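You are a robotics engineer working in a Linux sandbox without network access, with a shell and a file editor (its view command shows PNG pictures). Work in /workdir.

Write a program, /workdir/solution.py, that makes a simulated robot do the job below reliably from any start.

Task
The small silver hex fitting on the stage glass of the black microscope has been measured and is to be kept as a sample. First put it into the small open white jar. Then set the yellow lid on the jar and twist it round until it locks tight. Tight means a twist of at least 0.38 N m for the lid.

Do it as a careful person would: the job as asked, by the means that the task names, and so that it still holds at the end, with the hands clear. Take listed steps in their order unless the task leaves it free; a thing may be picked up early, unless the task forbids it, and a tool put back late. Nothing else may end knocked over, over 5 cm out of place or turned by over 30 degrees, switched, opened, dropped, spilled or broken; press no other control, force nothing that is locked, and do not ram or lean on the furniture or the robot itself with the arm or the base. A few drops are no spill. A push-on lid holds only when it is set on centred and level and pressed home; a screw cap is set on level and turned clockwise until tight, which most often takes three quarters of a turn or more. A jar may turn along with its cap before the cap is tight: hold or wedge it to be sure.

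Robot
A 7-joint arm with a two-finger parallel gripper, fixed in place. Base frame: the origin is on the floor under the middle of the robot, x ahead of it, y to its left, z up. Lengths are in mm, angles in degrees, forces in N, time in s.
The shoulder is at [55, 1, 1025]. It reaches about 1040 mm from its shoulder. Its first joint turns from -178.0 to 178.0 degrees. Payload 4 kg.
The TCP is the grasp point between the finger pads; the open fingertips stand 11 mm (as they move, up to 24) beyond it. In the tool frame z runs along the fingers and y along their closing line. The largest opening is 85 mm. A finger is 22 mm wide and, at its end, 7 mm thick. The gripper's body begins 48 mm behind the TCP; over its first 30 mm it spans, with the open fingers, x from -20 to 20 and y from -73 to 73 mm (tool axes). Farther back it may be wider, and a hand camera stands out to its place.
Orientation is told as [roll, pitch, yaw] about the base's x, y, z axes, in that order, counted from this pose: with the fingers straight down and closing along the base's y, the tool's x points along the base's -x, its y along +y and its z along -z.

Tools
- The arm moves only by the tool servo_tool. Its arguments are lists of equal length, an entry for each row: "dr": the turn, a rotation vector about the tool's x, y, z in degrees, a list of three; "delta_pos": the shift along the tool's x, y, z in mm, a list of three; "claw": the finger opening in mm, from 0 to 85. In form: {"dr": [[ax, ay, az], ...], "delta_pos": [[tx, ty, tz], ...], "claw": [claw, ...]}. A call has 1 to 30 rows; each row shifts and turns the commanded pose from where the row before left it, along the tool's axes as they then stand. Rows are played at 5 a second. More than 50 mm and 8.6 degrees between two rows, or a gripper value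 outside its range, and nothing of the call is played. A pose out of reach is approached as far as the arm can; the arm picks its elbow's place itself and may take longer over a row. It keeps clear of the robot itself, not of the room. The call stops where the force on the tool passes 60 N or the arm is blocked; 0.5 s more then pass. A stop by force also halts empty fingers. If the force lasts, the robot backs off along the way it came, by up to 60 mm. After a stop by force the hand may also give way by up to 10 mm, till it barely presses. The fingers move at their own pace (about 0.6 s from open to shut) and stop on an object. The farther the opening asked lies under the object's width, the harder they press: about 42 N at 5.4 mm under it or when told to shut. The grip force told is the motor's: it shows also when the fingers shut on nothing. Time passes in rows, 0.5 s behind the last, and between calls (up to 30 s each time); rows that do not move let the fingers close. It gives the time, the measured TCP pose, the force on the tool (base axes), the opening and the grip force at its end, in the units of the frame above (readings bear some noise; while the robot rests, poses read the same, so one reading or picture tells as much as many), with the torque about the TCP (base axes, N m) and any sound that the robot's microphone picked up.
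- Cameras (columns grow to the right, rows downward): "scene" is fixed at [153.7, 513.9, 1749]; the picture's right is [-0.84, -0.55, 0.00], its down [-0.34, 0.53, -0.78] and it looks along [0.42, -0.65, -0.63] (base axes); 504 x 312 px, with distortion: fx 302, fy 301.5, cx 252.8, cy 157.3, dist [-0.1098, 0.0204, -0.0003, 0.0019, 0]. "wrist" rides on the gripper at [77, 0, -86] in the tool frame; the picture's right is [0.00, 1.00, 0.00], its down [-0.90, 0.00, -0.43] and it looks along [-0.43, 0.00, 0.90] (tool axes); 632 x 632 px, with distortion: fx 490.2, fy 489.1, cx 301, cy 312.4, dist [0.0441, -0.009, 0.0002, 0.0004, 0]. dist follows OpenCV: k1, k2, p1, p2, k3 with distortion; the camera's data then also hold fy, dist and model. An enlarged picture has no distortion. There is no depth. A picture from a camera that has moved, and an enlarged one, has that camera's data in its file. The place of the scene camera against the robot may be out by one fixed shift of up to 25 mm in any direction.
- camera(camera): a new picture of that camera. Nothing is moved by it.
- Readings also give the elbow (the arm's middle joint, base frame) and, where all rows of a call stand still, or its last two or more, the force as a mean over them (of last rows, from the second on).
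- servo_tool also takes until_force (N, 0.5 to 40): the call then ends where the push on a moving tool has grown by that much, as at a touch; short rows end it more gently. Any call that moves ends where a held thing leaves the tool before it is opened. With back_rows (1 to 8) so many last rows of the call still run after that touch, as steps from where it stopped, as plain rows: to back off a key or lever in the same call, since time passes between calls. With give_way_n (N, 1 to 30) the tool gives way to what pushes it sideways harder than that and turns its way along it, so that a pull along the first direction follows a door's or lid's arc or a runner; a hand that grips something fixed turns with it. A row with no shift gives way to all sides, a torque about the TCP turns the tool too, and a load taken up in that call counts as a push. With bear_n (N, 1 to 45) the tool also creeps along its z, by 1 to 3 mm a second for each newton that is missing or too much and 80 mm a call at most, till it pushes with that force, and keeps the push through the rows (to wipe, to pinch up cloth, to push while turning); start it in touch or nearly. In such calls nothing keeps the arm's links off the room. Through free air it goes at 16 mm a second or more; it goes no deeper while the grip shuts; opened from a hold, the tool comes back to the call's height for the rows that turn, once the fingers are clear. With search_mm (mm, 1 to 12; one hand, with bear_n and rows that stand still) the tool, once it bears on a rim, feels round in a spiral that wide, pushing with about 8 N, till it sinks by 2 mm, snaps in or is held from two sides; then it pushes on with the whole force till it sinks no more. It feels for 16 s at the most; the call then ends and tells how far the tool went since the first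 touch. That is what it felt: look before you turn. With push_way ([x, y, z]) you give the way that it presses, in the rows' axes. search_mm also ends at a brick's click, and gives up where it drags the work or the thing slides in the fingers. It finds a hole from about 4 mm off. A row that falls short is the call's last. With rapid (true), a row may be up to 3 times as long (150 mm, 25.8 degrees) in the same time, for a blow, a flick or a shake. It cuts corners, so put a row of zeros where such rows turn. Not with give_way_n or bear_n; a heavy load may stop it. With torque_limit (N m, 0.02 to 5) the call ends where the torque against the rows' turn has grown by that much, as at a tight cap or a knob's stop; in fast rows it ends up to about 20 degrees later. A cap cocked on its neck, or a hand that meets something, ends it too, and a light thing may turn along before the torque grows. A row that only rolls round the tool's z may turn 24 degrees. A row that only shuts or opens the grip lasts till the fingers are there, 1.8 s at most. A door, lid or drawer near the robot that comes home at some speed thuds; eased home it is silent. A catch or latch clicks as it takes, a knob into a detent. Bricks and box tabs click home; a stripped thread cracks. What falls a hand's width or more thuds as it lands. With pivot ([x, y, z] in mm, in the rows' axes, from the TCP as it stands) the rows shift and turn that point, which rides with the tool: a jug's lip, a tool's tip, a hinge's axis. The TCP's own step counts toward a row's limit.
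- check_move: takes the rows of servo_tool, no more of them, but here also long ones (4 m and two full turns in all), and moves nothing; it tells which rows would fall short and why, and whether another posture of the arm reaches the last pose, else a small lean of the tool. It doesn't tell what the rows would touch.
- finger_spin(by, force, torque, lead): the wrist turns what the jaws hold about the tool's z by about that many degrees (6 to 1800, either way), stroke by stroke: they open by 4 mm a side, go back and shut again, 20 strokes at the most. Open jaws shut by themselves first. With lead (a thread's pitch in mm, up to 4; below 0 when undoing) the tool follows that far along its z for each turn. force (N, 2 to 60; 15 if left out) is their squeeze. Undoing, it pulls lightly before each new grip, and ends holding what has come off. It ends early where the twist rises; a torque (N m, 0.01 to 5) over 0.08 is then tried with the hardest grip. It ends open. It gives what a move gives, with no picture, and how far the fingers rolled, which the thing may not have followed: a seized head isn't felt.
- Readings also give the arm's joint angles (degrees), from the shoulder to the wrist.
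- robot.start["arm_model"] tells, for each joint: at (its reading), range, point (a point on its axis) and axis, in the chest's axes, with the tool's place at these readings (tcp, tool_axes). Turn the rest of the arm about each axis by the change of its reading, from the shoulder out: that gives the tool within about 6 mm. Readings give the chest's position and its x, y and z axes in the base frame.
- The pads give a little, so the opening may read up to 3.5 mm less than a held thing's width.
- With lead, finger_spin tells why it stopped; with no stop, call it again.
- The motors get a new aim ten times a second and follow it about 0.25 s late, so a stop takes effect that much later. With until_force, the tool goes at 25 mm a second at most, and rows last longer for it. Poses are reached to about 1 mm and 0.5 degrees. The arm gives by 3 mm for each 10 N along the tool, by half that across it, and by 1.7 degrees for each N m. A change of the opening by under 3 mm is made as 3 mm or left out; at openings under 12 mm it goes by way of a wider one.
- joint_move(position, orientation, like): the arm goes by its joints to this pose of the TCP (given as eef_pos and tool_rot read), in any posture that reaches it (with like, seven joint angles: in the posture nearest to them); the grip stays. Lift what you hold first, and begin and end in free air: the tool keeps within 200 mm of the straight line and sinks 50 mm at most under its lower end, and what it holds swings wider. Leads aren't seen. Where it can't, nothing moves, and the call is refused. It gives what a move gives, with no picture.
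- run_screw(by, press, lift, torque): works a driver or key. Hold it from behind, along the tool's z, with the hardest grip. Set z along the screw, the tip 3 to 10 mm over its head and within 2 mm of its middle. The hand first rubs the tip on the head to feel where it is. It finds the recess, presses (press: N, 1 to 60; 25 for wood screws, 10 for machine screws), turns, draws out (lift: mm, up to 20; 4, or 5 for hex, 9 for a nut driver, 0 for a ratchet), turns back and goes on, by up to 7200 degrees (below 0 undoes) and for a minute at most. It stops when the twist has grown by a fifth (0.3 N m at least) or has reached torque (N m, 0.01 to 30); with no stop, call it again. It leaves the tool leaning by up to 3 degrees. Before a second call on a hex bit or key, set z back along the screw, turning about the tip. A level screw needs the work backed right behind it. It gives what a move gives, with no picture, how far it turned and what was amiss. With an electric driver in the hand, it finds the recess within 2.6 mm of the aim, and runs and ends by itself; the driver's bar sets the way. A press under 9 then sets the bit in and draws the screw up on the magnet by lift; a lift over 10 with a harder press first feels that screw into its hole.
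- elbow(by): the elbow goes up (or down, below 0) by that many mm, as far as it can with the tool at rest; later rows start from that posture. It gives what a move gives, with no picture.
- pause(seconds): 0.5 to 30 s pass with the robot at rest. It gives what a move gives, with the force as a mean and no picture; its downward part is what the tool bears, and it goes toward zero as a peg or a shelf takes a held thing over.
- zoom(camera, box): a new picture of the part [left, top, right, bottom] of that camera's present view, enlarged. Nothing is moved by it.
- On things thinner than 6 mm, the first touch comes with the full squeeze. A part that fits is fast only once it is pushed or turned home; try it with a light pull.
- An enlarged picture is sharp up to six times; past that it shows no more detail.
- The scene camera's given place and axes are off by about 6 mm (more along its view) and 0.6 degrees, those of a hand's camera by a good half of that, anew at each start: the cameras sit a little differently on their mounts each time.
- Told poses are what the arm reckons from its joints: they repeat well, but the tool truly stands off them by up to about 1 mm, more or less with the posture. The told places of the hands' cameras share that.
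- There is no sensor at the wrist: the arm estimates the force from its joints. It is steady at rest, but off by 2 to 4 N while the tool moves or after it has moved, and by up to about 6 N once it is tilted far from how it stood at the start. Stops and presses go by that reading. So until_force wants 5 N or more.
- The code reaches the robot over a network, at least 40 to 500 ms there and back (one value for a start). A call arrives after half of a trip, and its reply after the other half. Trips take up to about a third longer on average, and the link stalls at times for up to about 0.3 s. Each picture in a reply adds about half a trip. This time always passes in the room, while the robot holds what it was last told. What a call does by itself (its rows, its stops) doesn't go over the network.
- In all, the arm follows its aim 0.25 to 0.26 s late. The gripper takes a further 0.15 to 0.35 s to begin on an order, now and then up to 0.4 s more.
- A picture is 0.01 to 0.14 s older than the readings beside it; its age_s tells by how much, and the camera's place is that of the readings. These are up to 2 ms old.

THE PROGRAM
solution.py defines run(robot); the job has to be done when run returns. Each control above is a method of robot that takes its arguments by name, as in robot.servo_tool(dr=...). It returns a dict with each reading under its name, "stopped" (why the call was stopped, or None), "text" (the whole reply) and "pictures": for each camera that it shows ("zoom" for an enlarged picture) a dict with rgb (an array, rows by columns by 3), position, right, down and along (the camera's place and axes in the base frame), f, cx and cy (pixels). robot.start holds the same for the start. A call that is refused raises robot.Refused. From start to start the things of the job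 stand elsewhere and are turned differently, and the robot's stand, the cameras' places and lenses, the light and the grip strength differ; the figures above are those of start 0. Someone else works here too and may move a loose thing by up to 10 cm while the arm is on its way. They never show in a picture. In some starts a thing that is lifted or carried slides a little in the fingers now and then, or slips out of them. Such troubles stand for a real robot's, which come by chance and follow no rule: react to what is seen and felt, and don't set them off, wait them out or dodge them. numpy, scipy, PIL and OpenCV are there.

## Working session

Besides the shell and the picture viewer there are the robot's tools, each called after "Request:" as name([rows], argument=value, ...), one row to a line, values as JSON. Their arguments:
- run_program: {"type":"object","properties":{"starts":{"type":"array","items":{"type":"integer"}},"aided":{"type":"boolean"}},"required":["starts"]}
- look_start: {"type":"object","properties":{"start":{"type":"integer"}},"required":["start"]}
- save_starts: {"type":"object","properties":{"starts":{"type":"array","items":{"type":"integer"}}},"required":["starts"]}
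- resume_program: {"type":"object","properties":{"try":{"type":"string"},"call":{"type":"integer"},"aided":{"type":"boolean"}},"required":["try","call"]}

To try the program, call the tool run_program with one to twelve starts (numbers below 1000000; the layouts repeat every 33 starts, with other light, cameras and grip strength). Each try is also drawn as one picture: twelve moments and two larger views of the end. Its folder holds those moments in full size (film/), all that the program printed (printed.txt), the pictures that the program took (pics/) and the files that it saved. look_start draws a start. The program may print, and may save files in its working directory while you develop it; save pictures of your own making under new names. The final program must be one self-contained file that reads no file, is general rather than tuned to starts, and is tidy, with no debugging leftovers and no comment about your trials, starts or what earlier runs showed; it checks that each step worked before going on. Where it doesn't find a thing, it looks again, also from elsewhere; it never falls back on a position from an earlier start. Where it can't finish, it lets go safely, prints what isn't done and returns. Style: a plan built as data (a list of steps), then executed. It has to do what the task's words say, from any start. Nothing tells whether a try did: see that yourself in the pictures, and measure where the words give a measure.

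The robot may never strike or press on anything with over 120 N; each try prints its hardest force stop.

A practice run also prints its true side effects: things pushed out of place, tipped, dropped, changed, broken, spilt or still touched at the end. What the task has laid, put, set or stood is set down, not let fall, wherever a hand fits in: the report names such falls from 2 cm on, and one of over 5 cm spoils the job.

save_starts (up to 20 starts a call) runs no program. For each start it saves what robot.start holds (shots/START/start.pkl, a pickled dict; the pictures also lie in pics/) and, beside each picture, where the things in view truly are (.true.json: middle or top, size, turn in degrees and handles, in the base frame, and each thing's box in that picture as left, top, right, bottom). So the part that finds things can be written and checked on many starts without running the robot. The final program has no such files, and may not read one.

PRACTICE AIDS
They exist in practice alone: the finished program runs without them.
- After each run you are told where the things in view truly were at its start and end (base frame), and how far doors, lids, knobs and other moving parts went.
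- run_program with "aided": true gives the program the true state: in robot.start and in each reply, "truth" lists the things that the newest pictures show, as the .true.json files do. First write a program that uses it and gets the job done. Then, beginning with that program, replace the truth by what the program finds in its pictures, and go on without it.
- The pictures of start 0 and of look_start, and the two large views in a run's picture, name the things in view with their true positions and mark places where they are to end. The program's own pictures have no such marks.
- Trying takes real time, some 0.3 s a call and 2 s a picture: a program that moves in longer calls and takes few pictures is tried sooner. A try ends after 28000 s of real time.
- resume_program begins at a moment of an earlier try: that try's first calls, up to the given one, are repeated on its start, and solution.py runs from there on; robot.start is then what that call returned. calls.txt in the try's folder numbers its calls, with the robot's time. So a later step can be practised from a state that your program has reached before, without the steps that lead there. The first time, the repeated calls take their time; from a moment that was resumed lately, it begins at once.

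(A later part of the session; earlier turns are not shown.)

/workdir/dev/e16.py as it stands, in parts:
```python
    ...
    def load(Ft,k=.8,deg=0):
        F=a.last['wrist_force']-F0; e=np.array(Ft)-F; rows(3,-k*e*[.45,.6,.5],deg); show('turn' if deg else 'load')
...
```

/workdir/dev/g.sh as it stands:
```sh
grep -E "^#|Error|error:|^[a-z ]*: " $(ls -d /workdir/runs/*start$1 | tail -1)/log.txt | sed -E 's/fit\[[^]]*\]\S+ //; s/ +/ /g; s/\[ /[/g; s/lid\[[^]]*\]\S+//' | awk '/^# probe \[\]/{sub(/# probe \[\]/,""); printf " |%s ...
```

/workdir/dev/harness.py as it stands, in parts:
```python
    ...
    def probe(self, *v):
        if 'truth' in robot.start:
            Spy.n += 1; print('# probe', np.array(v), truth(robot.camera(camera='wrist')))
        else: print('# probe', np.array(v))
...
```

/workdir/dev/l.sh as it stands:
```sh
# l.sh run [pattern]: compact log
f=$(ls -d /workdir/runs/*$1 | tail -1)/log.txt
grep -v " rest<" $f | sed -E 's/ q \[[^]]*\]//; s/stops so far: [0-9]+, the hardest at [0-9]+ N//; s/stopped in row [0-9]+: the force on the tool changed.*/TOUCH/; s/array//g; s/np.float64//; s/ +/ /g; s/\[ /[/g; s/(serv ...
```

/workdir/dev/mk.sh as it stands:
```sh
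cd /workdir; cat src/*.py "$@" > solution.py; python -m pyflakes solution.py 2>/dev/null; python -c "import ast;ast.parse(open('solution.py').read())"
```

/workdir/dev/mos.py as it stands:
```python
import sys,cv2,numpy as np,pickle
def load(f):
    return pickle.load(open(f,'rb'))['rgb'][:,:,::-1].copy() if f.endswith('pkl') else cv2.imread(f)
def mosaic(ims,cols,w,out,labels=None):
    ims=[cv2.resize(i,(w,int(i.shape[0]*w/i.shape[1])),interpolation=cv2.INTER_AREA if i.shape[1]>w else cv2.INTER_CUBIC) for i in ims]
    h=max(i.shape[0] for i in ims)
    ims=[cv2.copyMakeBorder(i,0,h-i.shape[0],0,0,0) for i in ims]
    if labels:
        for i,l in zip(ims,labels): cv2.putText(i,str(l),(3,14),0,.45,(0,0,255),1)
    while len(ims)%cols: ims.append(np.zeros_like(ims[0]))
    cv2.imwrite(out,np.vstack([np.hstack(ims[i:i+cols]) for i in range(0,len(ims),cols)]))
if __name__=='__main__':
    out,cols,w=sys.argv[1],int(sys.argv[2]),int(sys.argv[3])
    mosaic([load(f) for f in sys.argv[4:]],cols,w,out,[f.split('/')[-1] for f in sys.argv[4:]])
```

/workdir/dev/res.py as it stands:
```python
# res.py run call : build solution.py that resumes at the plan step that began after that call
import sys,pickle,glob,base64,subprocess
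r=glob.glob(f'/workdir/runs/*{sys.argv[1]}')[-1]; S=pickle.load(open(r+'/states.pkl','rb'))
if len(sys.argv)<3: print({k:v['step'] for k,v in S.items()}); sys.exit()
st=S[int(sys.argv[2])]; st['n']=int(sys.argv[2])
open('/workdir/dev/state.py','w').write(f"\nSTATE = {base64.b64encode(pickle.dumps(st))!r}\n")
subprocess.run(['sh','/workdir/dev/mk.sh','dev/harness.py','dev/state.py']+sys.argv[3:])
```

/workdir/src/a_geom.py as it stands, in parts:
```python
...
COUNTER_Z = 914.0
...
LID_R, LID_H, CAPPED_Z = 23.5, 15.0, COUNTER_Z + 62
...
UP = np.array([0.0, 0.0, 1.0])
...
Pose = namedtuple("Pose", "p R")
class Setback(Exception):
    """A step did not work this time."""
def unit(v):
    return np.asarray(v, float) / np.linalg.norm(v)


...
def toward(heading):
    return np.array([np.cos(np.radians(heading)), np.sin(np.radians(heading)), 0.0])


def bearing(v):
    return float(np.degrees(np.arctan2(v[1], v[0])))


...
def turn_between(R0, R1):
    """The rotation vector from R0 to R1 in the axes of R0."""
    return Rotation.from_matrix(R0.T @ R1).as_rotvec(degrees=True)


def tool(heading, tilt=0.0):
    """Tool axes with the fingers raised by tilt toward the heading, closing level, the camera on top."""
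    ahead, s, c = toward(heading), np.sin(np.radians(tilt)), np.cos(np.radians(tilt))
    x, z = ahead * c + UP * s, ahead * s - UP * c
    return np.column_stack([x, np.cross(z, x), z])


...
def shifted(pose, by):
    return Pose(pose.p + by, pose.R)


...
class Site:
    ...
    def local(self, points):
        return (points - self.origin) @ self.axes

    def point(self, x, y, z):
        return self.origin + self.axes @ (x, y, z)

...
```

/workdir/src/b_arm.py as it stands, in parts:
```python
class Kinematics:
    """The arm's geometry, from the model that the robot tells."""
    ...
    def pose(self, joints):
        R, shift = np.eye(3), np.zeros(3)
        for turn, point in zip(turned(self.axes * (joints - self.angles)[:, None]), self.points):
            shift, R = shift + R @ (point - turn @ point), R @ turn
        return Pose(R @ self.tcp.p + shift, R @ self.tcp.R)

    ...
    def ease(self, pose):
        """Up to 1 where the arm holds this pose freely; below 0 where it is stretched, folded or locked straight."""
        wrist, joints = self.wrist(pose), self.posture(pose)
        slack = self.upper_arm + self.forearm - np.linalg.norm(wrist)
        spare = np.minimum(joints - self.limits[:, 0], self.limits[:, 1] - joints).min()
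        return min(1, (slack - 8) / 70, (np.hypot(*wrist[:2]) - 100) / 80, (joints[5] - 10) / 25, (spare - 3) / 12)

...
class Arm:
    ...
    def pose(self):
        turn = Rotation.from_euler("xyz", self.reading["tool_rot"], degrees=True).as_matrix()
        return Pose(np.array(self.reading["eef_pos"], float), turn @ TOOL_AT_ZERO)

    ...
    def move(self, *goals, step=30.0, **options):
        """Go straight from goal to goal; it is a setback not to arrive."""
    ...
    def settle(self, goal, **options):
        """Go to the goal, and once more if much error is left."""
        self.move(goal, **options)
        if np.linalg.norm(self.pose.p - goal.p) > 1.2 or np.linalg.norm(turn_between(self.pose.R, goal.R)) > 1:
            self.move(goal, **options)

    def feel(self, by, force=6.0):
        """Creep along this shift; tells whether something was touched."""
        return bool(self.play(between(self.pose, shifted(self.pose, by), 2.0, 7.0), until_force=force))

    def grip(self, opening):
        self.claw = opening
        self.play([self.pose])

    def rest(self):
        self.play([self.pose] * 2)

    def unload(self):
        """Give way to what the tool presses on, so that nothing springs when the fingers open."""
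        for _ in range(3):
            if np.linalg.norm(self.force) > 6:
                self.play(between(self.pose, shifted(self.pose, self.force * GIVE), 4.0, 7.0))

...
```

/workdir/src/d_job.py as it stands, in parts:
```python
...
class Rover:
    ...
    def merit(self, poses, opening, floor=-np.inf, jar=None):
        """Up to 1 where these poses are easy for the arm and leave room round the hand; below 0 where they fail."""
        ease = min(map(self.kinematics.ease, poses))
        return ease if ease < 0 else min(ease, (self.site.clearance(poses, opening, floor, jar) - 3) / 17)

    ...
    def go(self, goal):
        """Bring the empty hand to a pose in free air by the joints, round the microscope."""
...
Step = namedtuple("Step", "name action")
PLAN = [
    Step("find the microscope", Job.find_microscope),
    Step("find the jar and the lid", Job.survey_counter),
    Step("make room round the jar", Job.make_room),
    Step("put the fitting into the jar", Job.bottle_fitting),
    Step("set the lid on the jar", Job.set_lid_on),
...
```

View /workdir/start0/pics/000_scene.png

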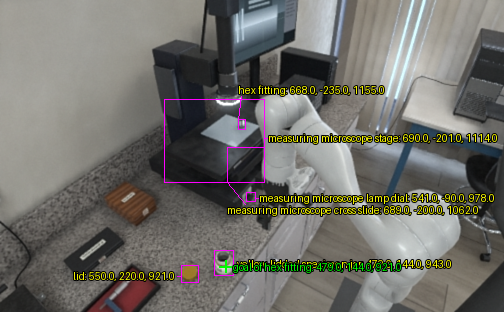

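```bash
cd /workdir && cat > dev/x10.py <<'EOF'

ALPHA, SLOPE, GAM, MODE = 66, 40, 30, 'rows'
SEQ = [(8,17,20),(13,28,32),(16,34,39),(16,35,40),(15,36,40),(13,36,40)]
def experiment(j):
    arm, axes, site = j.arm, j.site.axes, j.site
    arm.claw = 0
    out, ahead = toward(site.yaw + 90 - ALPHA), toward(site.yaw - ALPHA)
    s, c = np.sin(np.radians(SLOPE)), np.cos(np.radians(SLOPE))
    n, slope = out * s + UP * c, out * c - UP * s
    z = ahead * np.cos(np.radians(GAM)) + slope * np.sin(np.radians(GAM))
    R = np.column_stack([n, np.cross(z, n), z]); c = np.array([-11, 0, 11.])
    x, y, _ = site.local(j.jar); jar = site.point(x, y - 2, CAPPED_Z)
    spot = jar + LID_R * out
    touch = Pose(spot - R @ c, R); off = shifted(touch, n * 40)
    print('# merit', j.merit([touch, off], 0), j.kinematics.ease(touch), 'z', z @ axes, 'jar', jar, site.local(jar), 'yaw', site.yaw)
    j.go(off); arm.grip(0)
    arm.settle(shifted(touch, n * 6), until_force=8); arm.rest()
    rec = []
    for k in range(4):
        arm.move(shifted(touch, n * (7 - 2 * (k % 2)))); rec.append(np.r_[arm.force, arm.torque])
    tare, ttare = np.split(np.mean(rec, 0), 2); print('# tare', tare)
    def rows(shift, count, bear=None, turn=np.zeros(3)):
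        opts = dict(bear_n=float(np.linalg.norm(bear)), push_way=(arm.pose.R.T @ axes @ -unit(bear)).tolist()) if bear is not None else {}
        arm.reading = j.robot.servo_tool(dr=[(turn / count).tolist()] * count, delta_pos=[(arm.pose.R.T @ axes @ shift / count).tolist()] * count, claw=[0] * count, **opts)
        P = arm.pose.p + arm.pose.R @ c; F = arm.force - tare
        M = (arm.torque - ttare) * 1000; Q = arm.pose.p + np.cross(F, M) / (F @ F); Q = Q + F * (CAPPED_Z - Q[2]) / F[2]
        nn = arm.pose.R[:, 0] @ axes
        print('# F', F @ axes, round(np.linalg.norm(arm.force)), 'P', (P - jar) @ axes, 'Q', ((Q - jar) @ axes)[:2], 'al', round(90 - bearing(nn)), 'sl', round(np.degrees(np.arccos(nn[2]))), 'wr', round((M[2] + np.cross(arm.pose.p - jar, F)[2]) / 1000, 2), shift); j.probe()
        if arm.reading['stopped']: raise Setback(arm.reading['stopped'])
        return F @ axes
    arm.feel(-n * 14); print('# touch', (arm.pose.p + arm.pose.R @ c - spot) @ n)
    total = np.array([-2, -6, -4.])
    F = rows(total, 3); total = total.copy()
    try:
        for f in SEQ:
            f = np.array(f, float)
            step = (F - f) * (1.0, 0.9, 0.6); total += step
            if MODE == 'rows': F = rows(step, 3)
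            else: F = rows(step * (0, 0, 1), 3, f * (1, 1, 0))
        rows(-total * 0.8, 3)
    except Setback as e: print('#', e)
    arm.unload(); arm.move(shifted(arm.pose, n * 15)); j.probe()
    arm.claw = 66
PLAN[:] = PLAN[:[p.name for p in PLAN].index("twist the lid tight")] + [Step("twist the lid tight", experiment)]
ATTEMPTS = 1
EOF
python dev/res.py 045_start4 120 dev/x10.py
```

```text
(no output)
```

Request:
resume_program(try="runs/045_start4", call=120, aided=true)

```text
start 4: the program ran to its end; ended at 272 s after 19 calls; force stops 0; side effects: none; picture: runs/057_start4/film.png
truly, at the start (base frame, mm): hex fitting middle [743.0, -209.0, 1155.0], turned -68.0 degrees; yellow-lidded specimen jar middle [738.0, 131.0, 943.0], turned -35.0 degrees; measuring microscope lamp dial middle [591.0, -140.0, 978.0], turned to 180.0 degrees (shut 0.0, open 180.0); lid middle [550.0, 256.0, 921.0], turned -90.0 degrees
truly, at the end (base frame, mm): yellow-lidded specimen jar middle [652.0, -44.0, 943.0], turned -107.0 degrees; lid middle [652.0, -44.0, 968.0], turned -145.0 degrees; measuring microscope lamp dial middle [591.0, -140.0, 978.0], turned to 180.0 degrees (shut 0.0, open 180.0); measuring microscope cross slide middle [739.0, -250.0, 1062.0], slid to 0.0 (shut -20.0, open 20.0); measuring microscope stage middle [740.0, -251.0, 1114.0], slid to 0.0 (shut -20.0, open 20.0); third counter unit shallow drawer middle [680.0, 105.0, 766.0], slid to 0.0 (shut 0.0, open 394.0); instrument case middle [900.0, 176.0, 944.0], turned -90.0 degrees; measuring microscope front feed screw middle [574.0, -313.0, 1062.0], turned to 0.0 degrees (shut -3600.0, open 3600.0); fourth counter unit shallow drawer middle [680.0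, -360.0, 765.0], slid to 0.0 (shut 0.0, open 394.0); instrument case middle [850.0, 376.0, 927.0], turned -93.0 degrees
truly, parts that move: measuring microscope lamp dial turns from 0 (shut) to 180 (open) degrees: 180 at the start, 180 to 180 on the way, 180 at the end; third counter unit shallow drawer slides from 0 (shut) to 394 (open) mm: 0 at the start, 0 to 0 on the way, 0 at the end; measuring microscope cross slide slides from -20 (shut) to 20 (open) mm: 0 at the start, 0 to 0 on the way, 0 at the end; measuring microscope stage slides from -20 (shut) to 20 (open) mm: 0 at the start, 0 to 0 on the way, 0 at the end; measuring microscope front feed screw turns from -3600 (shut) to 3600 (open) degrees: 0 at the start, 0 to 0 on the way, 0 at the end; fourth counter unit shallow drawer slides from 0 (shut) to 394 (open) mm: 0 at the start, 0 to 0 on the way, 0 at the end
```

```bash
cd /workdir && sh dev/g.sh 4 220
```

```text
# merit 1 1 z [0.7 -0.6 -0.3] jar [659.5 -43.8 976. ] [-78.5 207.5 976. ] yaw 0.0
# tare [3.2 -1.2 -2.4]
# touch -1.8613207087736194
# F [2.3 4.5 5. ] 7 P [19.9 7.9 -2. ] Q [1.7 -33.9] al 66 sl 40 wr 0.05 [-2. -6. -4.] | jar[657, -45, 943]y-105t1  REL -28
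# F [8.8 15.1 16.5] 23 P [19.2 5.9 -1.7] Q [11.3 -2.5] al 65 sl 39 wr 0.03 [-5.7 -11.2 -9. ] | jar[656, -45, 943]y-105t2  REL -30
# F [13.7 23.9 29.8] 39 P [19.3 3.1 -1.8] Q [14.6 -0.2] al 64 sl 38 wr 0.26 [-4.2 -11.7 -9.3] | jar[654, -45, 943]y-105t2  REL -35
# F [-0.5 0.3 1.3] 3 P [20.5 -0.3 -1.6] Q [121.8 -18.1] al 63 sl 37 wr 0.12 [-2.3 -9.1 -5.5] | jar[652, -44, 943]y-108t0  REL -37
# stopped in row 3: the arm was blocked; the commanded pose is now the measured one | jar[652, -44, 943]y-107t0  REL -38
```

```bash
cd /workdir && grep -n "WEDGE\|STROKE" dev/src_v1/a_geom.py; sh dev/l.sh 027_start0 "press<|twist" 200 | head -40; tail -25 runs/057_start4/log.txt | cut -c1-330; cat runs/057_start4/calls.txt | tail -22 | cut -c1-250
```

```text
38:STROKE = (33.0, 15.0)             # the hand's heading off square to the base's side, before and after a twist
39:WEDGE_FORCE = np.array([12.0, 35.0, 35.0])    # on the hand, in the microscope's frame
40:WEDGE_GIVE = np.array([0.45, 0.6, 0.5])       # mm for each N
129 t214 press<twist<tighten_lid [615. 36.4 979.5] h-57.3 t70.1 r0.0 F [0.2 0. -1.6] Tz -0.09 g 47.1 41.6 
130 t217 feel<twist<tighten_lid [615.4 19.2 979. ] h-57.3 t69.6 r-0.4 F [0.5 0.8 -2.1] Tz -0.15 g 47.1 41.1 TOUCH
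131 t219 feel<twist<tighten_lid [615.2 18.3 974.9] h-57.5 t70.2 r-0.2 F [0.5 -1.2 0.7] Tz 0.04 g 47.1 41.6 TOUCH
132 t220 press<twist<tighten_lid [614.7 17.9 975.1] h-57.1 t70.2 r-0.6 F [1.4 5.4 7.6] Tz 0.0 g 47.1 41.4 
133 t222 press<twist<tighten_lid [614.3 17.4 974.8] h-56.5 t70.1 r-0.6 F [3.8 14.1 16.9] Tz 0.05 g 47.1 41.3 
134 t224 press<twist<tighten_lid [613.4 16.8 974.6] h-56.3 t70.3 r-1.1 F [5.8 24.2 26.2] Tz 0.24 g 47.1 41.4 
135 t225 press<twist<tighten_lid [612.4 16.5 974.4] h-56.9 t70.3 r-1.6 F [9.3 29. 29.2] Tz 0.16 g 47.1 41.7 
136 t226 press<twist<tighten_lid [612.1 16.5 974. ] h-57.1 t70.4 r-0.6 F [6.7 32.7 32.2] Tz 0.25 g 47.1 41.5 
137 t227 press<twist<tighten_lid [612.3 15.9 973.4] h-59.7 t70.1 r0.8 F [15. 31.3 31.4] Tz 0.39 g 47.6 41.9 
138 t229 press<twist<tighten_lid [613.4 16. 972.7] h-63.7 t70.2 r0.0 F [11.4 34.5 31.2] Tz 0.3 g 47.6 41.3 
139 t230 press<twist<tighten_lid [614.4 15.9 972.8] h-67.2 t70.3 r-0.1 F [13.6 35. 31. ] Tz 0.24 g 47.1 41.2 
140 t232 press<twist<tighten_lid [615.4 15.9 972.2] h-70.9 t70.1 r0.1 F [13.5 34.5 33.1] Tz 0.28 g 47.1 40.6 
141 t233 press<twist<tighten_lid [613.1 9.3 967.3] h-76.0 t70.4 r1.2 F [9.1 28.3 26.9] Tz -0.38 g 46.7 39.7 
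142 t234 press<twist<tighten_lid [612.9 9.3 967.6] h-76.0 t70.1 r1.1 F [6.8 21.1 16.9] Tz -0.39 g 46.7 39.0 
143 t236 press<twist<tighten_lid [612.5 9.7 968. ] h-76.4 t69.8 r0.7 F [2. 8.3 5.1] Tz -0.22 g 46.7 38.9 
144 t238 press<twist<tighten_lid [612.1 9.8 968. ] h-75.9 t70.0 r0.4 F [1.6 1.5 1.4] Tz -0.41 g 46.7 38.8 
145 t238 move<twist<tighten_lid [613.2 28.5 971.8] h-76.1 t70.1 r0.4 F [2.3 -0.5 -0.2] Tz -0.37 g 46.7 38.9 
146 t240 press<twist<tighten_lid [613. 28.6 972.4] h-75.5 t70.1 r0.4 F [0.8 0.2 -1.3] Tz -0.31 g 46.7 38.7 
twist [(0.08641949824554424)]
160 t260 press<twist<tighten_lid [615.3 35.6 979.3] h-57.4 t70.0 r-0.2 F [1.3 -1.3 -0.3] Tz -0.33 g 46.7 42.0 
161 t264 feel<twist<tighten_lid [615.3 16.4 979.4] h-57.0 t69.6 r-0.5 F [0.7 0.6 -1.2] Tz -0.45 g 46.7 41.6 TOUCH
162 t265 feel<twist<tighten_lid [615.4 16.3 974.9] h-57.6 t70.1 r0.1 F [1.4 0.5 1.8] Tz -0.44 g 46.7 41.4 TOUCH
163 t266 press<twist<tighten_lid [614.8 15.1 974.4] h-57.0 t70.2 r-0.6 F [-0.4 3.2 8. ] Tz -0.3 g 46.7 42.1 
164 t268 press<twist<tighten_lid [613.9 14.8 974.5] h-56.4 t70.2 r-0.7 F [5.1 13.5 17. ] Tz -0.35 g 46.7 41.7 
165 t270 press<twist<tighten_lid [613.4 14.8 974.2] h-56.6 t70.4 r-1.1 F [7.4 24.1 28.2] Tz -0.31 g 46.7 41.6 
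166 t271 press<twist<tighten_lid [613.1 14.7 974.2] h-56.8 t70.2 r-1.0 F [9.6 28.8 31.7] Tz -0.15 g 46.7 41.8 
167 t272 press<twist<tighten_lid [613.1 14.6 974.2] h-57.1 t70.0 r-0.7 F [11.5 30.8 35.8] Tz 0.04 g 46.7 40.8 
168 t274 press<twist<tighten_lid [612.9 14.4 974.2] h-59.6 t70.0 r-0.9 F [11.9 30. 35. ] Tz 0.27 g 46.7 41.6 
169 t275 press<twist<tighten_lid [613. 14.6 974.1] h-63.2 t70.0 r-0.6 F [10.1 32.8 35.3] Tz 0.61 g 46.7 42.4 
170 t277 press<twist<tighten_lid [613.5 14.9 974.1] h-67.3 t69.9 r-0.3 F [14.2 33.3 32.6] Tz 0.57 g 46.7 41.6 
171 t278 press<twist<tighten_lid [614.3 15.1 973.9] h-71.1 t70.2 r-0.1 F [12.5 33.2 35.5] Tz 0.42 g 46.7 42.0 
172 t279 press<twist<tighten_lid [615.3 14.9 974. ] h-74.3 t70.0 r-0.3 F [15. 35. 34.] Tz 0.29 g 46.7 41.9 
173 t281 press<twist<tighten_lid [616.2 14.9 974.2] h-76.7 t69.9 r0.8 F [11.4 21.9 20.8] Tz 0.0 g 46.7 41.9 
174 t283 press<twist<tighten_lid [616.5 15.4 974.4] h-77.2 t70.2 r1.7 F [5.3 9.9 7.3] Tz -0.4 g 46.7 42.3 
175 t284 press<twist<tighten_lid [615.6 15.4 974.5] h-76.3 t69.9 r0.9 F [1.7 2.9 2.9] Tz -0.52 g 46.7 41.7 
176 t285 move<twist<tighten_lid [615.6 34.5 976.3] h-76.6 t69.9 r1.0 F [1.7 -1.1 -1.3] Tz -0.21 g 46.7 42.0 
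177 t286 press<twist<tighten_lid [615.6 34.4 976. ] h-75.8 t69.9 r0.0 F [-0.2 0.1 -0.9] Tz 0.05 g 46.7 41.1 
twist [(0.08641949824554424), np.float64(0.2546946379841663)]
187 t301 press<twist<tighten_lid [615.3 36.8 979.1] h-57.7 t69.9 r0.0 F [0.6 -1.1 -0.2] Tz -0.2 g 47.1 41.6 
188 t305 feel<twist<tighten_lid [615.2 18.7 978.1] h-57.2 t69.4 r-0.1 F [0.7 0.9 -1.1] Tz -0.13 g 47.1 41.7 TOUCH
123 t255 servo move<settle<experiment [682.9 -23.4 992.8] h-28.8 t71.3 r31.9 F [ 3.1 -1.5 -0.8] Tz 0.07 g 0.0 15.6 q [  24   39    1  107  100   60 -108] 
124 t256 servo rest<experiment<action [683.1 -23.3 992.6] h-28.9 t71.3 r31.9 F [ 3.  -1.4 -1. ] Tz 0.01 g 0.0 15.3 q [  24   39    1  107  100   60 -108] 
125 t258 servo move<experiment<action [683.9 -22.2 993.5] h-29.4 t71.3 r31.9 F [ 3.  -1.5 -2.1] Tz 0.02 g 0.0 15.6 q [  24   39    1  106   99   60 -108] 
126 t258 servo move<experiment<action [682.7 -23.7 991.2] h-28.8 t71.3 r31.9 F [ 2.7 -1.3 -2.8] Tz 0.06 g 0.0 16.1 q [  24   39    1  107  100   60 -109] 
127 t259 servo move<experiment<action [683.7 -22.4 993.6] h-28.9 t71.3 r31.9 F [ 4.2 -1.7 -3. ] Tz -0.05 g 0.0 15.9 q [  24   39    1  107  100   60 -108] 
128 t260 servo move<experiment<action [682.4 -22.4 991.7] h-29.0 t70.8 r31.8 F [ 2.7 -0.5 -1.6] Tz -0.09 g 0.0 15.6 q [  24   39    1  106   99   60 -108] 
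# tare [ 3.2 -1.2 -2.4]
129 t263 servo feel<experiment<action [678.1 -25.1 987.1] h-29.1 t70.9 r31.8 F [ 3.  -1.4 -1.6] Tz -0.08 g 0.0 16.3 q [  24   39    1  108  100   60 -109] stopped in row 8: the force on the tool changed by as much as was asked; the commanded pose now lies on the row's line, as far alo
# touch -1.8613207087736194
130 t264 servo rows<experiment<action [678.1 -26.1 986. ] h-29.0 t71.1 r31.5 F [5.5 3.3 2.6] Tz -0.01 g 0.0 11.4 q [  24   39    1  108  101   60 -110] 
# F [2.3 4.5 5. ] 7 P [19.9  7.9 -2. ] Q [  1.7 -33.9] al 66 sl 40 wr 0.05 [-2. -6. -4.]
# probe [] jar[657, -45, 943]y-105t1 lid[657, -45, 968]y-133t1 REL -28
132 t266 servo rows<experiment<action [677.  -28.2 986.3] h-28.6 t71.7 r31.0 F [12.  13.8 14.1] Tz -0.11 g 0.0 11.0 q [  23   39    1  110  103   60 -113] 
# F [ 8.8 15.1 16.5] 23 P [19.2  5.9 -1.7] Q [11.3 -2.5] al 65 sl 39 wr 0.03 [ -5.7 -11.2  -9. ]
# probe [] jar[656, -45, 943]y-105t2 lid[656, -46, 968]y-135t2 REL -30
134 t268 servo rows<experiment<action [676.8 -31.1 986.2] h-28.4 t72.3 r30.4 F [16.8 22.6 27.4] Tz 0.01 g 0.0 10.5 q [  23   39    1  111  106   60 -116] 
# F [13.7 23.9 29.8] 39 P [19.3  3.1 -1.8] Q [14.6 -0.2] al 64 sl 38 wr 0.26 [ -4.2 -11.7  -9.3]
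# probe [] jar[654, -45, 943]y-105t2 lid[654, -46, 968]y-140t2 REL -35
136 t270 servo rows<experiment<action [677.8 -34.5 986.4] h-27.7 t72.6 r30.3 F [ 2.7 -0.9 -1.1] Tz 0.09 g 0.0 16.1 q [  22   39    1  112  108   60 -118] stops so far: 1 stopped in row 3: the arm was blocked; the commanded pose is now the measured one
# F [-0.5  0.3  1.3] 3 P [20.5 -0.3 -1.6] Q [121.8 -18.1] al 63 sl 37 wr 0.12 [-2.3 -9.1 -5.5]
# probe [] jar[652, -44, 943]y-108t0 lid[652, -44, 968]y-145t0 REL -37
# stopped in row 3: the arm was blocked; the commanded pose is now the measured one
138 t272 servo move<experiment<action [685.8 -29.  996.7] h-27.6 t72.5 r30.3 F [ 2.6 -2.  -2.6] Tz -0.02 g 0.0 16.1 q [  22   38    1  110  106   59 -114] stops so far: 1
# probe [] jar[652, -44, 943]y-107t0 lid[652, -44, 968]y-145t0 REL -38
The fitting is in the jar and the lid is tight.
118 246.9 s servo_tool
119 248.1 s servo_tool
120 248.4 s camera
121 251.2 s joint_move
122 253.2 s servo_tool
123 255.3 s servo_tool
124 256.5 s servo_tool
125 257.5 s servo_tool
126 258.5 s servo_tool
127 259.4 s servo_tool
128 260.4 s servo_tool
129 262.8 s servo_tool
130 264.2 s servo_tool
131 264.5 s camera
132 266.0 s servo_tool
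133 266.3 s camera
134 267.9 s servo_tool
135 268.1 s camera
136 270.2 s servo_tool
137 270.5 s camera
138 271.6 s servo_tool
139 271.9 s camera
```

```bash
cd /workdir && python - <<'EOF'
s=open('dev/x10.py').read()
s=s.replace("SEQ = [(8,17,20),(13,28,32),(16,34,39),(16,35,40),(15,36,40),(13,36,40)]","SEQ = [(8,17,20),(13,26,32)]+[(15,34,40)]*12")
s=s.replace("step = (F - f) * (1.0, 0.9, 0.6); total += step","step = (F - f) * (1.0, 0.9, 0.6)\n            if f[2] == 40: step = step * min(1, 3 / np.linalg.norm(step))\n            total += step")
s=s.replace("        nn = arm.pose.R[:, 0] @ axes\n","        nn = arm.pose.R[:, 0] @ axes; fk = j.kinematics.pose(arm.joints); cmd[0] = cmd[0] + axes @ shift; lag = (cmd[0] - arm.pose.p) @ axes\n        print('#   lag', lag, round(np.linalg.norm(lag), 1), 'fk', fk.p - arm.pose.p, turn_between(arm.pose.R, fk.R), 'q', arm.joints, 'M', arm.torque - ttare)\n")
s=s.replace("    total = np.array([-2, -6, -4.])","    total = np.array([-2, -6, -4.]); cmd = [arm.pose.p]")
open('dev/x10.py','w').write(s)
EOF
python dev/res.py 045_start4 120 dev/x10.py
```

```text
(no output)
```

Request:
resume_program(try="runs/045_start4", call=120, aided=true)

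```text
start 4: the program ran to its end; ended at 279 s after 27 calls; force stops 0; side effects: none; picture: runs/058_start4/film.png
truly, at the start (base frame, mm): hex fitting middle [743.0, -209.0, 1155.0], turned -68.0 degrees; yellow-lidded specimen jar middle [738.0, 131.0, 943.0], turned -35.0 degrees; measuring microscope lamp dial middle [591.0, -140.0, 978.0], turned to 180.0 degrees (shut 0.0, open 180.0); lid middle [550.0, 256.0, 921.0], turned -90.0 degrees
truly, at the end (base frame, mm): lid middle [651.0, -44.0, 968.0], turned -153.0 degrees; measuring microscope lamp dial middle [591.0, -140.0, 978.0], turned to 180.0 degrees (shut 0.0, open 180.0); measuring microscope cross slide middle [739.0, -250.0, 1062.0], slid to 0.0 (shut -20.0, open 20.0); measuring microscope stage middle [740.0, -251.0, 1114.0], slid to 0.0 (shut -20.0, open 20.0); third counter unit shallow drawer middle [680.0, 105.0, 766.0], slid to 0.0 (shut 0.0, open 394.0); instrument case middle [900.0, 176.0, 944.0], turned -90.0 degrees; measuring microscope front feed screw middle [574.0, -313.0, 1062.0], turned to 0.0 degrees (shut -3600.0, open 3600.0); fourth counter unit shallow drawer middle [680.0, -360.0, 765.0], slid to 0.0 (shut 0.0, open 394.0); instrument case middle [850.0, 376.0, 927.0], turned -93.0 degrees
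truly, parts that move: measuring microscope lamp dial turns from 0 (shut) to 180 (open) degrees: 180 at the start, 180 to 180 on the way, 180 at the end; third counter unit shallow drawer slides from 0 (shut) to 394 (open) mm: 0 at the start, 0 to 0 on the way, 0 at the end; measuring microscope cross slide slides from -20 (shut) to 20 (open) mm: 0 at the start, 0 to 0 on the way, 0 at the end; measuring microscope stage slides from -20 (shut) to 20 (open) mm: 0 at the start, 0 to 0 on the way, 0 at the end; measuring microscope front feed screw turns from -3600 (shut) to 3600 (open) degrees: 0 at the start, 0 to 0 on the way, 0 at the end; fourth counter unit shallow drawer slides from 0 (shut) to 394 (open) mm: 0 at the start, 0 to 0 on the way, 0 at the end
```

```bash
cd /workdir && sh dev/g.sh 4 220
```

```text
# merit 1 1 z [0.7 -0.6 -0.3] jar [659.5 -43.8 976. ] [-78.5 207.5 976. ] yaw 0.0
# tare [3. -1.3 -2.5]
# touch -0.8589167191927158
# lag [-1.8 -3.2 -3.6] 5.1 fk [-0.1 -0.8 -0.1] [0. 0. 0.] q [23.2 39.2 0.9 108.8 102. 60.4 -111.2] M [-0.1 0.2 -0.1]
# F [2.7 4.6 5. ] 7 P [20.8 6.7 -1. ] Q [-27.6 -22.3] al 65 sl 40 wr -0.08 [-2. -6. -4.] | jar[658, -45, 943]y-105t1  REL -28
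# lag [-5.7 -12.2 -12.6] 18.4 fk [0.7 -0.1 0.6] [-0.1 0. 0. ] q [22.9 39. 1. 110.2 104.4 60.4 -114. ] M [-0.1 -0.1 -0. ]
# F [8.9 14.3 15.3] 22 P [19.7 4.6 -1.1] Q [10.9 -2.2] al 64 sl 39 wr 0.11 [-5.3 -11.2 -9. ] | jar[657, -45, 943]y-105t2  REL -30
# lag [-9.6 -20.6 -22.4] 31.9 fk [0.3 -0.6 -0.6] [0.1 -0. -0. ] q [22.5 39.1 1.1 111.4 106.6 60.5 -116.5] M [-0. 0.1 -0. ]
# F [13.1 22.7 29.8] 38 P [19.8 2.6 -1.3] Q [11.1 3.3] al 63 sl 38 wr 0.2 [-4.1 -10.5 -10. ] | jar[656, -45, 943]y-105t2  REL -34
# lag [-9.8 -21.8 -23.7] 33.7 fk [0.6 0.2 -0.5] [0.1 -0. -0. ] q [22.4 39.1 1.1 111.6 107. 60.5 -117. ] M [0. 0. -0.]
# F [11.7 23.5 32. ] 40 P [19.7 1.3 -1.6] Q [13.6 3.4] al 63 sl 38 wr 0.28 [-0.5 -2.5 -1.5] | jar[655, -45, 943]y-106t2  REL -36
# lag [-9.9 -23.7 -25. ] 35.8 fk [0.6 -0.8 0.1] [0. -0. -0.] q [22.2 38.9 1.1 111.9 107.3 60.4 -117.3] M [0. 0. -0.]
# F [12.5 25.5 32.4] 41 P [18.9 0.6 -1.6] Q [11.6 2.8] al 63 sl 37 wr 0.25 [-0.9 -2.6 -1.3] | jar[654, -45, 943]y-107t2  REL -36
# lag [-10. -25.4 -26.4] 37.9 fk [0.6 -1. -0.1] [0.1 0. 0. ] q [22.1 38.9 1.1 112.2 107.7 60.5 -117.8] M [0. -0. -0.1]
# F [12.9 26.7 34.8] 44 P [18.2 -0.2 -1.7] Q [11.6 2.4] al 63 sl 37 wr 0.23 [-0.8 -2.5 -1.5] | jar[652, -45, 943]y-107t2  REL -38
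# lag [-11. -26.4 -27.5] 39.7 fk [0.5 -1.2 0.5] [-0.1 -0. 0. ] q [21.9 38.8 1.2 112.5 108.3 60.4 -118.2] M [0.2 0.1 -0.1]
# F [12.6 26.5 36.5] 45 P [18.5 -1.8 -1.8] Q [11.5 4.9] al 63 sl 37 wr 0.27 [-0.8 -2.6 -1.2] | jar[652, -45, 943]y-109t3  REL -40
# lag [-12.2 -25.6 -29.5] 40.9 fk [0.3 0.4 0.6] [-0. 0. 0.] q [21.6 38.6 1.2 112.8 108.9 60.3 -118.4] M [-0. 0.1 0.1]
# F [-0.5 -1.5 1.2] 4 P [18.7 -5.3 -0.7] Q [-63.7 17.6] al 63 sl 37 wr 0.12 [-1. -2.7 -0.9] | jar[651, -44, 943]y-112t0  REL -41
# stopped in row 3: the arm was blocked; the commanded pose is now the measured one | jar[651, -44, 943]y-112t0  REL -41
```

```bash
cd /workdir && python - <<'EOF'
s=open('dev/x10.py').read()
a=s.index("    try:\n        for f in SEQ:"); b=s.index("    except Setback as e")
s=s[:a]+'''    try:
        u = unit(np.array(WAY, float)); side = unit(np.array(GOAL) - u * (u @ GOAL))
        print('# bear', u @ GOAL, 'side', side @ GOAL, side)
        for share in SHARES:
            step = F - np.array(GOAL) * share; step = (step - u * (u @ step)) * 0.95
            if share == 1: step = step * min(1, 5 / np.linalg.norm(step))
            total += step
            F = rows(step, 3, u * min(44.99, share * (u @ GOAL)))
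        rows(-total * 0.8, 3, u * 6)
'''+s[b:]
s=s.replace("SEQ = [(8,17,20),(13,26,32)]+[(15,34,40)]*12","WAY, GOAL, SHARES = (10, 8, 44), (14, 32, 40), (0.45, 0.8, 1, 1, 1, 1, 1)")
open('dev/x11.py','w').write(s)
EOF
python dev/res.py 045_start4 120 dev/x11.py
```

```text
(no output)
```

Request:
resume_program(try="runs/045_start4", call=120, aided=true)

```text
start 4: the program ran to its end; ended at 274 s after 21 calls; force stops 0; side effects: none; picture: runs/059_start4/film.png
truly, at the start (base frame, mm): hex fitting middle [743.0, -209.0, 1155.0], turned -68.0 degrees; yellow-lidded specimen jar middle [738.0, 131.0, 943.0], turned -35.0 degrees; measuring microscope lamp dial middle [591.0, -140.0, 978.0], turned to 180.0 degrees (shut 0.0, open 180.0); lid middle [550.0, 256.0, 921.0], turned -90.0 degrees
truly, at the end (base frame, mm): yellow-lidded specimen jar middle [655.0, -44.0, 943.0], turned -110.0 degrees; lid middle [655.0, -44.0, 968.0], turned -147.0 degrees; measuring microscope lamp dial middle [591.0, -140.0, 978.0], turned to 180.0 degrees (shut 0.0, open 180.0); measuring microscope cross slide middle [739.0, -250.0, 1062.0], slid to 0.0 (shut -20.0, open 20.0); measuring microscope stage middle [740.0, -251.0, 1114.0], slid to 0.0 (shut -20.0, open 20.0); third counter unit shallow drawer middle [680.0, 105.0, 766.0], slid to 0.0 (shut 0.0, open 394.0); instrument case middle [900.0, 176.0, 944.0], turned -90.0 degrees; measuring microscope front feed screw middle [574.0, -313.0, 1062.0], turned to 0.0 degrees (shut -3600.0, open 3600.0); fourth counter unit shallow drawer middle [680.0, -360.0, 765.0], slid to 0.0 (shut 0.0, open 394.0); instrument case middle [850.0, 376.0, 927.0], turned -93.0 degrees
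truly, parts that move: measuring microscope lamp dial turns from 0 (shut) to 180 (open) degrees: 180 at the start, 180 to 180 on the way, 180 at the end; third counter unit shallow drawer slides from 0 (shut) to 394 (open) mm: 0 at the start, 0 to 0 on the way, 0 at the end; measuring microscope cross slide slides from -20 (shut) to 20 (open) mm: 0 at the start, 0 to 0 on the way, 0 at the end; measuring microscope stage slides from -20 (shut) to 20 (open) mm: 0 at the start, 0 to 0 on the way, 0 at the end; measuring microscope front feed screw turns from -3600 (shut) to 3600 (open) degrees: 0 at the start, 0 to 0 on the way, 0 at the end; fourth counter unit shallow drawer slides from 0 (shut) to 394 (open) mm: 0 at the start, 0 to 0 on the way, 0 at the end
```

```bash
cd /workdir && sh dev/g.sh 4 220 | grep -v "#* lag"
```

```text
# merit 1 1 z [0.7 -0.6 -0.3] jar [659.5 -43.8 976. ] [-78.5 207.5 976. ] yaw 0.0
# tare [2.8 -1. -1.8]
# touch -1.260000140721023
# F [2.5 5.3 5. ] 8 P [20.9 6.9 -1.1] Q [-13.3 -44.1] al 65 sl 40 wr -0.08 [-2. -6. -4.] | jar[658, -45, 943]y-106t1  REL -27
# bear 47.04777713487996 side 24.627356063261566 [0.2 1. -0.2]
# F [6.2 11.8 16.8] 21 P [20.9 5.5 -1.6] Q [19.9 -4.1] al 64 sl 39 wr 0.14 [-0.5 -6.2 1.2] | jar[658, -45, 943]y-106t1  REL -30
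# F [11.4 22.9 31.4] 39 P [21.2 2.8 -2. ] Q [16.2 0.5] al 63 sl 38 wr 0.25 [-1. -10.1 2.1] | jar[657, -45, 943]y-107t1  REL -34
# F [10.3 26.4 38.3] 46 P [21.4 0.9 -2.4] Q [19.4 1.6] al 63 sl 37 wr 0.4 [-0.2 -4.9 0.9] | jar[656, -45, 943]y-108t1  REL -37
# F [-0.5 -0.2 0.7] 3 P [22.1 -0.6 -1.3] Q [292.6 -157.2] al 61 sl 37 wr 0.04 [-2.4 -4.2 1.3] | jar[655, -44, 943]y-110t0  REL -37
# stopped in row 3: the arm was blocked; the commanded pose is now the measured one | jar[655, -44, 943]y-110t0  REL -37
```

```bash
cd /workdir && cat > dev/x12.py <<'EOF'

def experiment(j):
    arm = j.arm; arm.claw = 0; data = []
    for (x, y), head, tilt in (((505, 60), -30, 45), ((640, 20), -30, 45), ((640, 20), 0, 0), ((620, 380), 30, 45), ((800, 30), -10, 45), ((640, 60), 50, 45)):
        R = tool(head, tilt); p = np.array([x, y, COUNTER_Z + 20.]) - R[:, 2] * 23
        try:
            j.go(Pose(p + UP * 90, R)); arm.grip(0); arm.move(Pose(p, R)); arm.rest(); tare = np.r_[arm.force, arm.torque]
            arm.feel(-UP * 30); arm.move(shifted(arm.pose, UP * 2)); cmd = arm.pose
            for d in ((0, 0, -12), (0, 0, -12), (10, 0, 0), (-20, 0, 0), (10, 10, 0), (0, -20, 0), (0, 10, 0), (0, 0, 24)):
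                d = np.array(d, float)
                arm.reading = j.robot.servo_tool(dr=[[0, 0, 0]] * 5, delta_pos=[(cmd.R.T @ d / 3).tolist()] * 3 + [[0, 0, 0]] * 2, claw=[0] * 5)
                cmd = shifted(cmd, d); W = np.r_[arm.force, arm.torque] - tare
                rot = cmd.R @ turn_between(cmd.R, arm.pose.R)
                data.append((arm.joints, cmd.R, W, arm.pose.p - cmd.p, rot, (x, y, head, tilt)))
                print('#', x, y, head, tilt, 'F', W[:3], 'give', arm.pose.p - cmd.p, 'rot', rot, arm.reading['stopped'])
            arm.move(Pose(p + UP * 90, R))
        except (Setback, j.robot.Refused) as e: print('#', e)
    import pickle; pickle.dump(data, open('comp.pkl', 'wb'))
PLAN[:] = [PLAN[0], Step("x", experiment)]
ATTEMPTS = 1
EOF
sh dev/mk.sh dev/harness.py dev/x12.py
```

```text
(no output)
```

Request:
run_program(starts=[4], aided=true)

```text
start 4: the program ran to its end; ended at 190 s after 100 calls; force stops 1, the hardest at 61 N; side effects: none; picture: runs/060_start4/film.png
truly, at the start (base frame, mm): hex fitting middle [743.0, -209.0, 1155.0], turned -68.0 degrees; yellow-lidded specimen jar middle [738.0, 131.0, 943.0], turned -35.0 degrees; measuring microscope lamp dial middle [591.0, -140.0, 978.0], turned to 180.0 degrees (shut 0.0, open 180.0); lid middle [550.0, 256.0, 921.0], turned -90.0 degrees
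truly, at the end (base frame, mm): hex fitting middle [743.0, -209.0, 1155.0], turned -68.0 degrees; yellow-lidded specimen jar middle [738.0, 131.0, 943.0], turned -35.0 degrees; measuring microscope lamp dial middle [591.0, -140.0, 978.0], turned to 180.0 degrees (shut 0.0, open 180.0); lid middle [550.0, 256.0, 921.0], turned -90.0 degrees; third counter unit shallow drawer middle [680.0, 105.0, 766.0], slid to 0.0 (shut 0.0, open 394.0); instrument case middle [900.0, 176.0, 944.0], turned -90.0 degrees; measuring microscope cross slide middle [739.0, -250.0, 1062.0], slid to 0.0 (shut -20.0, open 20.0); measuring microscope stage middle [740.0, -251.0, 1114.0], slid to 0.0 (shut -20.0, open 20.0); instrument case middle [850.0, 376.0, 927.0], turned -93.0 degrees; micrometer case middle [654.0, 455.0, 926.0], turned -93.0 degrees; outside micrometer middle [653.0, 450.0, 935.0], turned -93.0 degrees
truly, parts that move: measuring microscope lamp dial turns from 0 (shut) to 180 (open) degrees: 180 at the start, 180 to 180 on the way, 180 at the end; measuring microscope stage slides from -20 (shut) to 20 (open) mm: 0 at the start, 0 to 0 on the way, 0 at the end; measuring microscope head slides from 0 (shut) to 40 (open) mm: 10 at the start, 10 to 10 on the way, 10 at the end; measuring microscope cross slide slides from -20 (shut) to 20 (open) mm: 0 at the start, 0 to 0 on the way, 0 at the end; measuring microscope front feed screw turns from -3600 (shut) to 3600 (open) degrees: 0 at the start, 0 to 0 on the way, 0 at the end; third counter unit shallow drawer slides from 0 (shut) to 394 (open) mm: 0 at the start, 0 to 0 on the way, 0 at the end; fourth counter unit shallow drawer slides from 0 (shut) to 394 (open) mm: 0 at the start, 0 to 0 on the way, 0 at the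 end; third counter unit medium drawer slides from 0 (shut) to 394 (open) mm: 0 at the start, 0 to 0 on the way, 0 at the end
```

```bash
cd /workdir && sh dev/g.sh 4 220 | grep -v "#* lag"
```

```text
# 505 60 -30 45 F [-4.7 -0.6 20.4] give [-0.2 0.1 9.7] rot [-0. -0.9 -0.1] None
# 505 60 -30 45 F [-9.5 -1.2 46. ] give [-0.6 0.2 21.5] rot [-0.2 -2. -0.2] None
# 505 60 -30 45 F [-2.3 1.6 4.9] give [-8.5 0.8 21.7] rot [-0.4 -1.1 -0.4] stopped in row 4: the force on the tool passed its limit at 61 N (the readings are from after the stop); the commanded pose is now the measured o
# 505 60 -30 45 F [2.3 0.5 2. ] give [-7.6 0.1 21.8] rot [-0.4 -1.3 -0.3] None
# 505 60 -30 45 F [-4.2 -1. 7.4] give [-8.9 -0.7 22. ] rot [-0.5 -1.1 -0.5] None
# 505 60 -30 45 F [-0.1 3.6 2.8] give [-8.6 1.4 21.9] rot [-0.2 -1.2 -0.2] None
# 505 60 -30 45 F [-0.3 -2.1 4.7] give [-8.7 -1.3 21.8] rot [-0.5 -1.1 -0.6] None
# 505 60 -30 45 F [-1.2 0.3 -2. ] give [-8.7 0.5 20.4] rot [-0.3 -1. -0.3] None
# 640 20 -30 45 F [-2.6 -0.9 16.7] give [-0.2 0.1 9.7] rot [-0.2 -0.7 -0.2] None
# 640 20 -30 45 F [-8.3 -0.1 35.2] give [-0.6 0.1 21.5] rot [0. -1.6 -0.3] None
# 640 20 -30 45 F [-20.6 -0.8 38.2] give [-5.7 0.2 21.7] rot [-0.1 -1. -0.7] None
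# 640 20 -30 45 F [16.1 -2.8 27.4] give [11.2 0.3 21.4] rot [0. -2.9 -0.2] None
# 640 20 -30 45 F [-3.8 -10.6 33.1] give [1.7 -9.2 21.4] rot [-0.8 -1.9 -1.3] None
# 640 20 -30 45 F [-5.7 7.5 34.1] give [1.6 10. 21.6] rot [0.7 -1.9 0.3] None
# 640 20 -30 45 F [-5. -1.6 33.8] give [1.7 0.4 21.5] rot [-0. -1.8 -0.4] None
# 640 20 -30 45 F [0.4 -0.1 -0.3] give [0.1 0.5 0.2] rot [0.2 -0. -0.2] None
# 640 20 0 0 F [-3. -1.5 14. ] give [0.1 -0.1 10. ] rot [-0. -0.2 -0. ] None
# 640 20 0 0 F [-7.7 -1.8 31. ] give [0. -0.1 22. ] rot [-0. -0.3 0. ] None
# 640 20 0 0 F [-19.5 -1.7 33.9] give [-5.1 0.2 21.8] rot [-0. -0. 0.1] None
# 640 20 0 0 F [15.5 -0.9 26. ] give [10.7 0. 22.3] rot [0.1 -2.3 0. ] None
# 640 20 0 0 F [-3.9 -12.5 30.2] give [1.5 -9.7 22.1] rot [-0.8 -0.6 -0.2] None
# 640 20 0 0 F [-3.5 8.9 30. ] give [1.3 9.6 22. ] rot [0.9 -0.6 0.4] None
# 640 20 0 0 F [-3.8 -0.5 30.1] give [1.3 -0.1 22. ] rot [0.1 -0.6 0.1] None
# 640 20 0 0 F [1.4 -0.9 -0.6] give [-0.8 -0.6 0.1] rot [0. 0. 0.] None
# 620 380 30 45 F [-2.8 -1.2 12.2] give [-0.3 -0.1 10. ] rot [0.3 -0.3 0.1] None
# 620 380 30 45 F [-6.4 -5.1 24.2] give [0.6 0.4 21.9] rot [0.8 -1. 0.1] None
# 620 380 30 45 F [-5.9 0.9 22.1] give [0.6 4.7 21.7] rot [1.3 -1.1 0.6] None
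# 620 380 30 45 F [6.4 1.5 20.9] give [7.2 2.6 22. ] rot [1.5 -1.7 0.1] None
# 620 380 30 45 F [-7.6 -5.5 23.4] give [0.4 0.6 21.8] rot [1.1 -0.9 0.2] None
# 620 380 30 45 F [2.6 6. 20.7] give [3.5 8.2 21.6] rot [1.7 -1.6 0.6] None
# 620 380 30 45 F [-2.7 -5.8 23.9] give [3.6 -1.3 21.7] rot [1. -1.2 0.1] None
# 620 380 30 45 F [0.3 0.1 -0.5] give [-0.3 -0.3 0.5] rot [-0. 0.5 0.2] None
# 800 30 -10 45 F [-5. 0.6 11.2] give [0.2 -0.3 9.6] rot [-0. -0.6 -0. ] None
# 800 30 -10 45 F [-11. 0.4 24.1] give [0. -0.3 21.4] rot [0.1 -1.3 -0. ] None
# 800 30 -10 45 F [-14.9 -0.9 22.5] give [-1. 0.5 21.4] rot [0.1 -1.2 -0. ] None
# 800 30 -10 45 F [10.8 -0.3 18.8] give [10. 1.1 21.3] rot [0.2 -2.7 0.2] None
# 800 30 -10 45 F [-8.2 -7. 24.1] give [0.5 -8.5 21.5] rot [-0.4 -1.5 -0.7] None
# 800 30 -10 45 F [-10.3 9.2 24.1] give [0.7 10.8 21.5] rot [0.7 -1.5 0.6] None
# 800 30 -10 45 F [-9.8 1.8 24.4] give [0.8 1.1 21.5] rot [0.2 -1.5 0. ] None
# 800 30 -10 45 F [0.3 1.3 -0.3] give [0.2 0.6 -0.1] rot [0. 0. 0.] None
# 640 60 50 45 F [-5.2 -0.6 14.9] give [-0.2 0.1 9.8] rot [0.3 -0.5 0.2] None
# 640 60 50 45 F [-10.3 -1.7 33.7] give [-0.4 0. 21.7] rot [0.4 -1.1 0.3] None
# 640 60 50 45 F [-19.8 -2.5 35.7] give [-4.8 0.8 21.7] rot [0.5 -0.6 0.6] None
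# 640 60 50 45 F [16.1 3.3 27.6] give [11.5 0.4 21.4] rot [0.4 -2.7 -0.4] None
# 640 60 50 45 F [-6.7 -10.1 34.5] give [2. -9.3 21.7] rot [-0.4 -1.4 -0.7] None
# 640 60 50 45 F [-1.1 11.4 30.4] give [2.3 9.8 21.6] rot [1.2 -1.6 0.8] None
# 640 60 50 45 F [-3.9 1.3 31.8] give [2.3 0.2 21.7] rot [0.4 -1.6 0.3] None
# 640 60 50 45 F [0.5 -0.1 -1.4] give [0.1 -0.2 0.2] rot [-0.2 0.1 -0.1] None
```

```bash
cd /workdir && cat dev/lib.py; cat > dev/comp.py <<'EOF'
exec(open('/workdir/dev/lib.py').read())
D=pickle.load(open('/workdir/runs/060_start4/comp.pkl','rb'))
k=Kinematics(pickle.load(open('/workdir/shots/4/start.pkl','rb')))
def jac(k,q):
    p0=k.pose(q); J=np.zeros((6,7))
    for i in range(7):
        d=np.zeros(7); d[i]=0.1; p=k.pose(q+d)
        J[:3,i]=(p.p-p0.p)/np.radians(0.1); J[3:,i]=p0.R@turn_between(p0.R,p.R)/0.1
    return J
if __name__=='__main__':
    A=[];b=[]
    D=[d for d in D[:2]+D[8:]]
    for q,R,W,give,rot,tag in D:
        J=jac(k,q); w=np.r_[W[:3],W[3:]*1000]; tau=J.T@w  # N mm
        cols=[J[:,i]*tau[i]/1000 for i in range(7)]   # per (rad/Nm)
        z=R[:,2]; F=W[:3]
        cols+= [np.r_[z*(z@F),0,0,0], np.r_[F-z*(z@F),0,0,0]]
        S=np.array([1,1,1,300,300,300.])
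        A.append(np.array(cols).T*S[:,None]); b.append(np.r_[give,np.radians(rot)]*S)
    A=np.vstack(A); b=np.concatenate(b)
    from scipy.optimize import nnls
    x,_=nnls(A,b); np.set_printoptions(precision=3,suppress=True,linewidth=200)
    print('K Nm/rad',1/np.maximum(x[:7],1e-9),'tool',x[7:]); r=(A@x-b).reshape(-1,6); print(r.std(0), b.reshape(-1,6).std(0))
    print(np.round(r[::3],1))
EOF
python dev/comp.py
```

```text
import glob,pickle,json,time,sys
exec(''.join(open(f).read() for f in sorted(glob.glob('/workdir/src/*.py'))))
np.set_printoptions(precision=2,suppress=True,linewidth=200)
sys.path.insert(0,'/workdir/dev')
from mos import mosaic
def TT(s):
    T={}
    for c in('scene','wrist'):
        for t in json.load(open(f'/workdir/shots/{s}/pics/000_{c}.true.json'))['things']: T.setdefault(t['name'],t)
    return T
def V(p,mount=np.zeros(6)):
    return View(p['pic']) if p['tag']=='scene' else View(p['pic'],Pose(*p['pose']),p['gap'],mount)
SH=np.array([60,0,1025.])
JAR='yellow-lidded specimen jar'; STAGE='measuring microscope stage'; FIT='hex fitting'
K Nm/rad [1720.552 1172.955  650.595  770.114  396.993  478.037  110.072] tool [0.37  0.067]
[0.878 0.937 0.751 0.727 1.551 0.747] [3.735 4.453 7.556 2.868 4.179 2.063]
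[[-0.5  0.6  0.3 -0.   1.  -0.6]
 [ 1.   0.3  0.8 -1.2  0.7  0.7]
 [ 0.5 -0.8  0.3  0.2  1.3  1. ]
 [ 0.1 -0.6 -0.3 -1.  -0.1  0.7]
 [ 2.  -0.5  0.4 -0.1 -1.3 -0.1]
 [ 2.2 -0.6  0.4 -0.5 -2.9 -0.2]
 [ 0.7  1.4  0.5  1.6 -1.9  0.1]
 [ 0.5  1.3 -0.7 -0.1 -0.3 -1. ]
 [-0.3  0.5 -0.8  0.  -1.4 -1.2]
 [-0.6  1.6 -0.2  0.  -0.2  1.1]
 [-0.1  1.5 -0.4  1.3  0.4  1.4]
 [-0.1  0.3 -0.   0.2 -0.1  0.3]
 [-0.2 -0.8 -0.2  1.1 -1.6 -0.3]
 [-0.2  1.2 -1.2 -0.2  1.3  0.7]]
```

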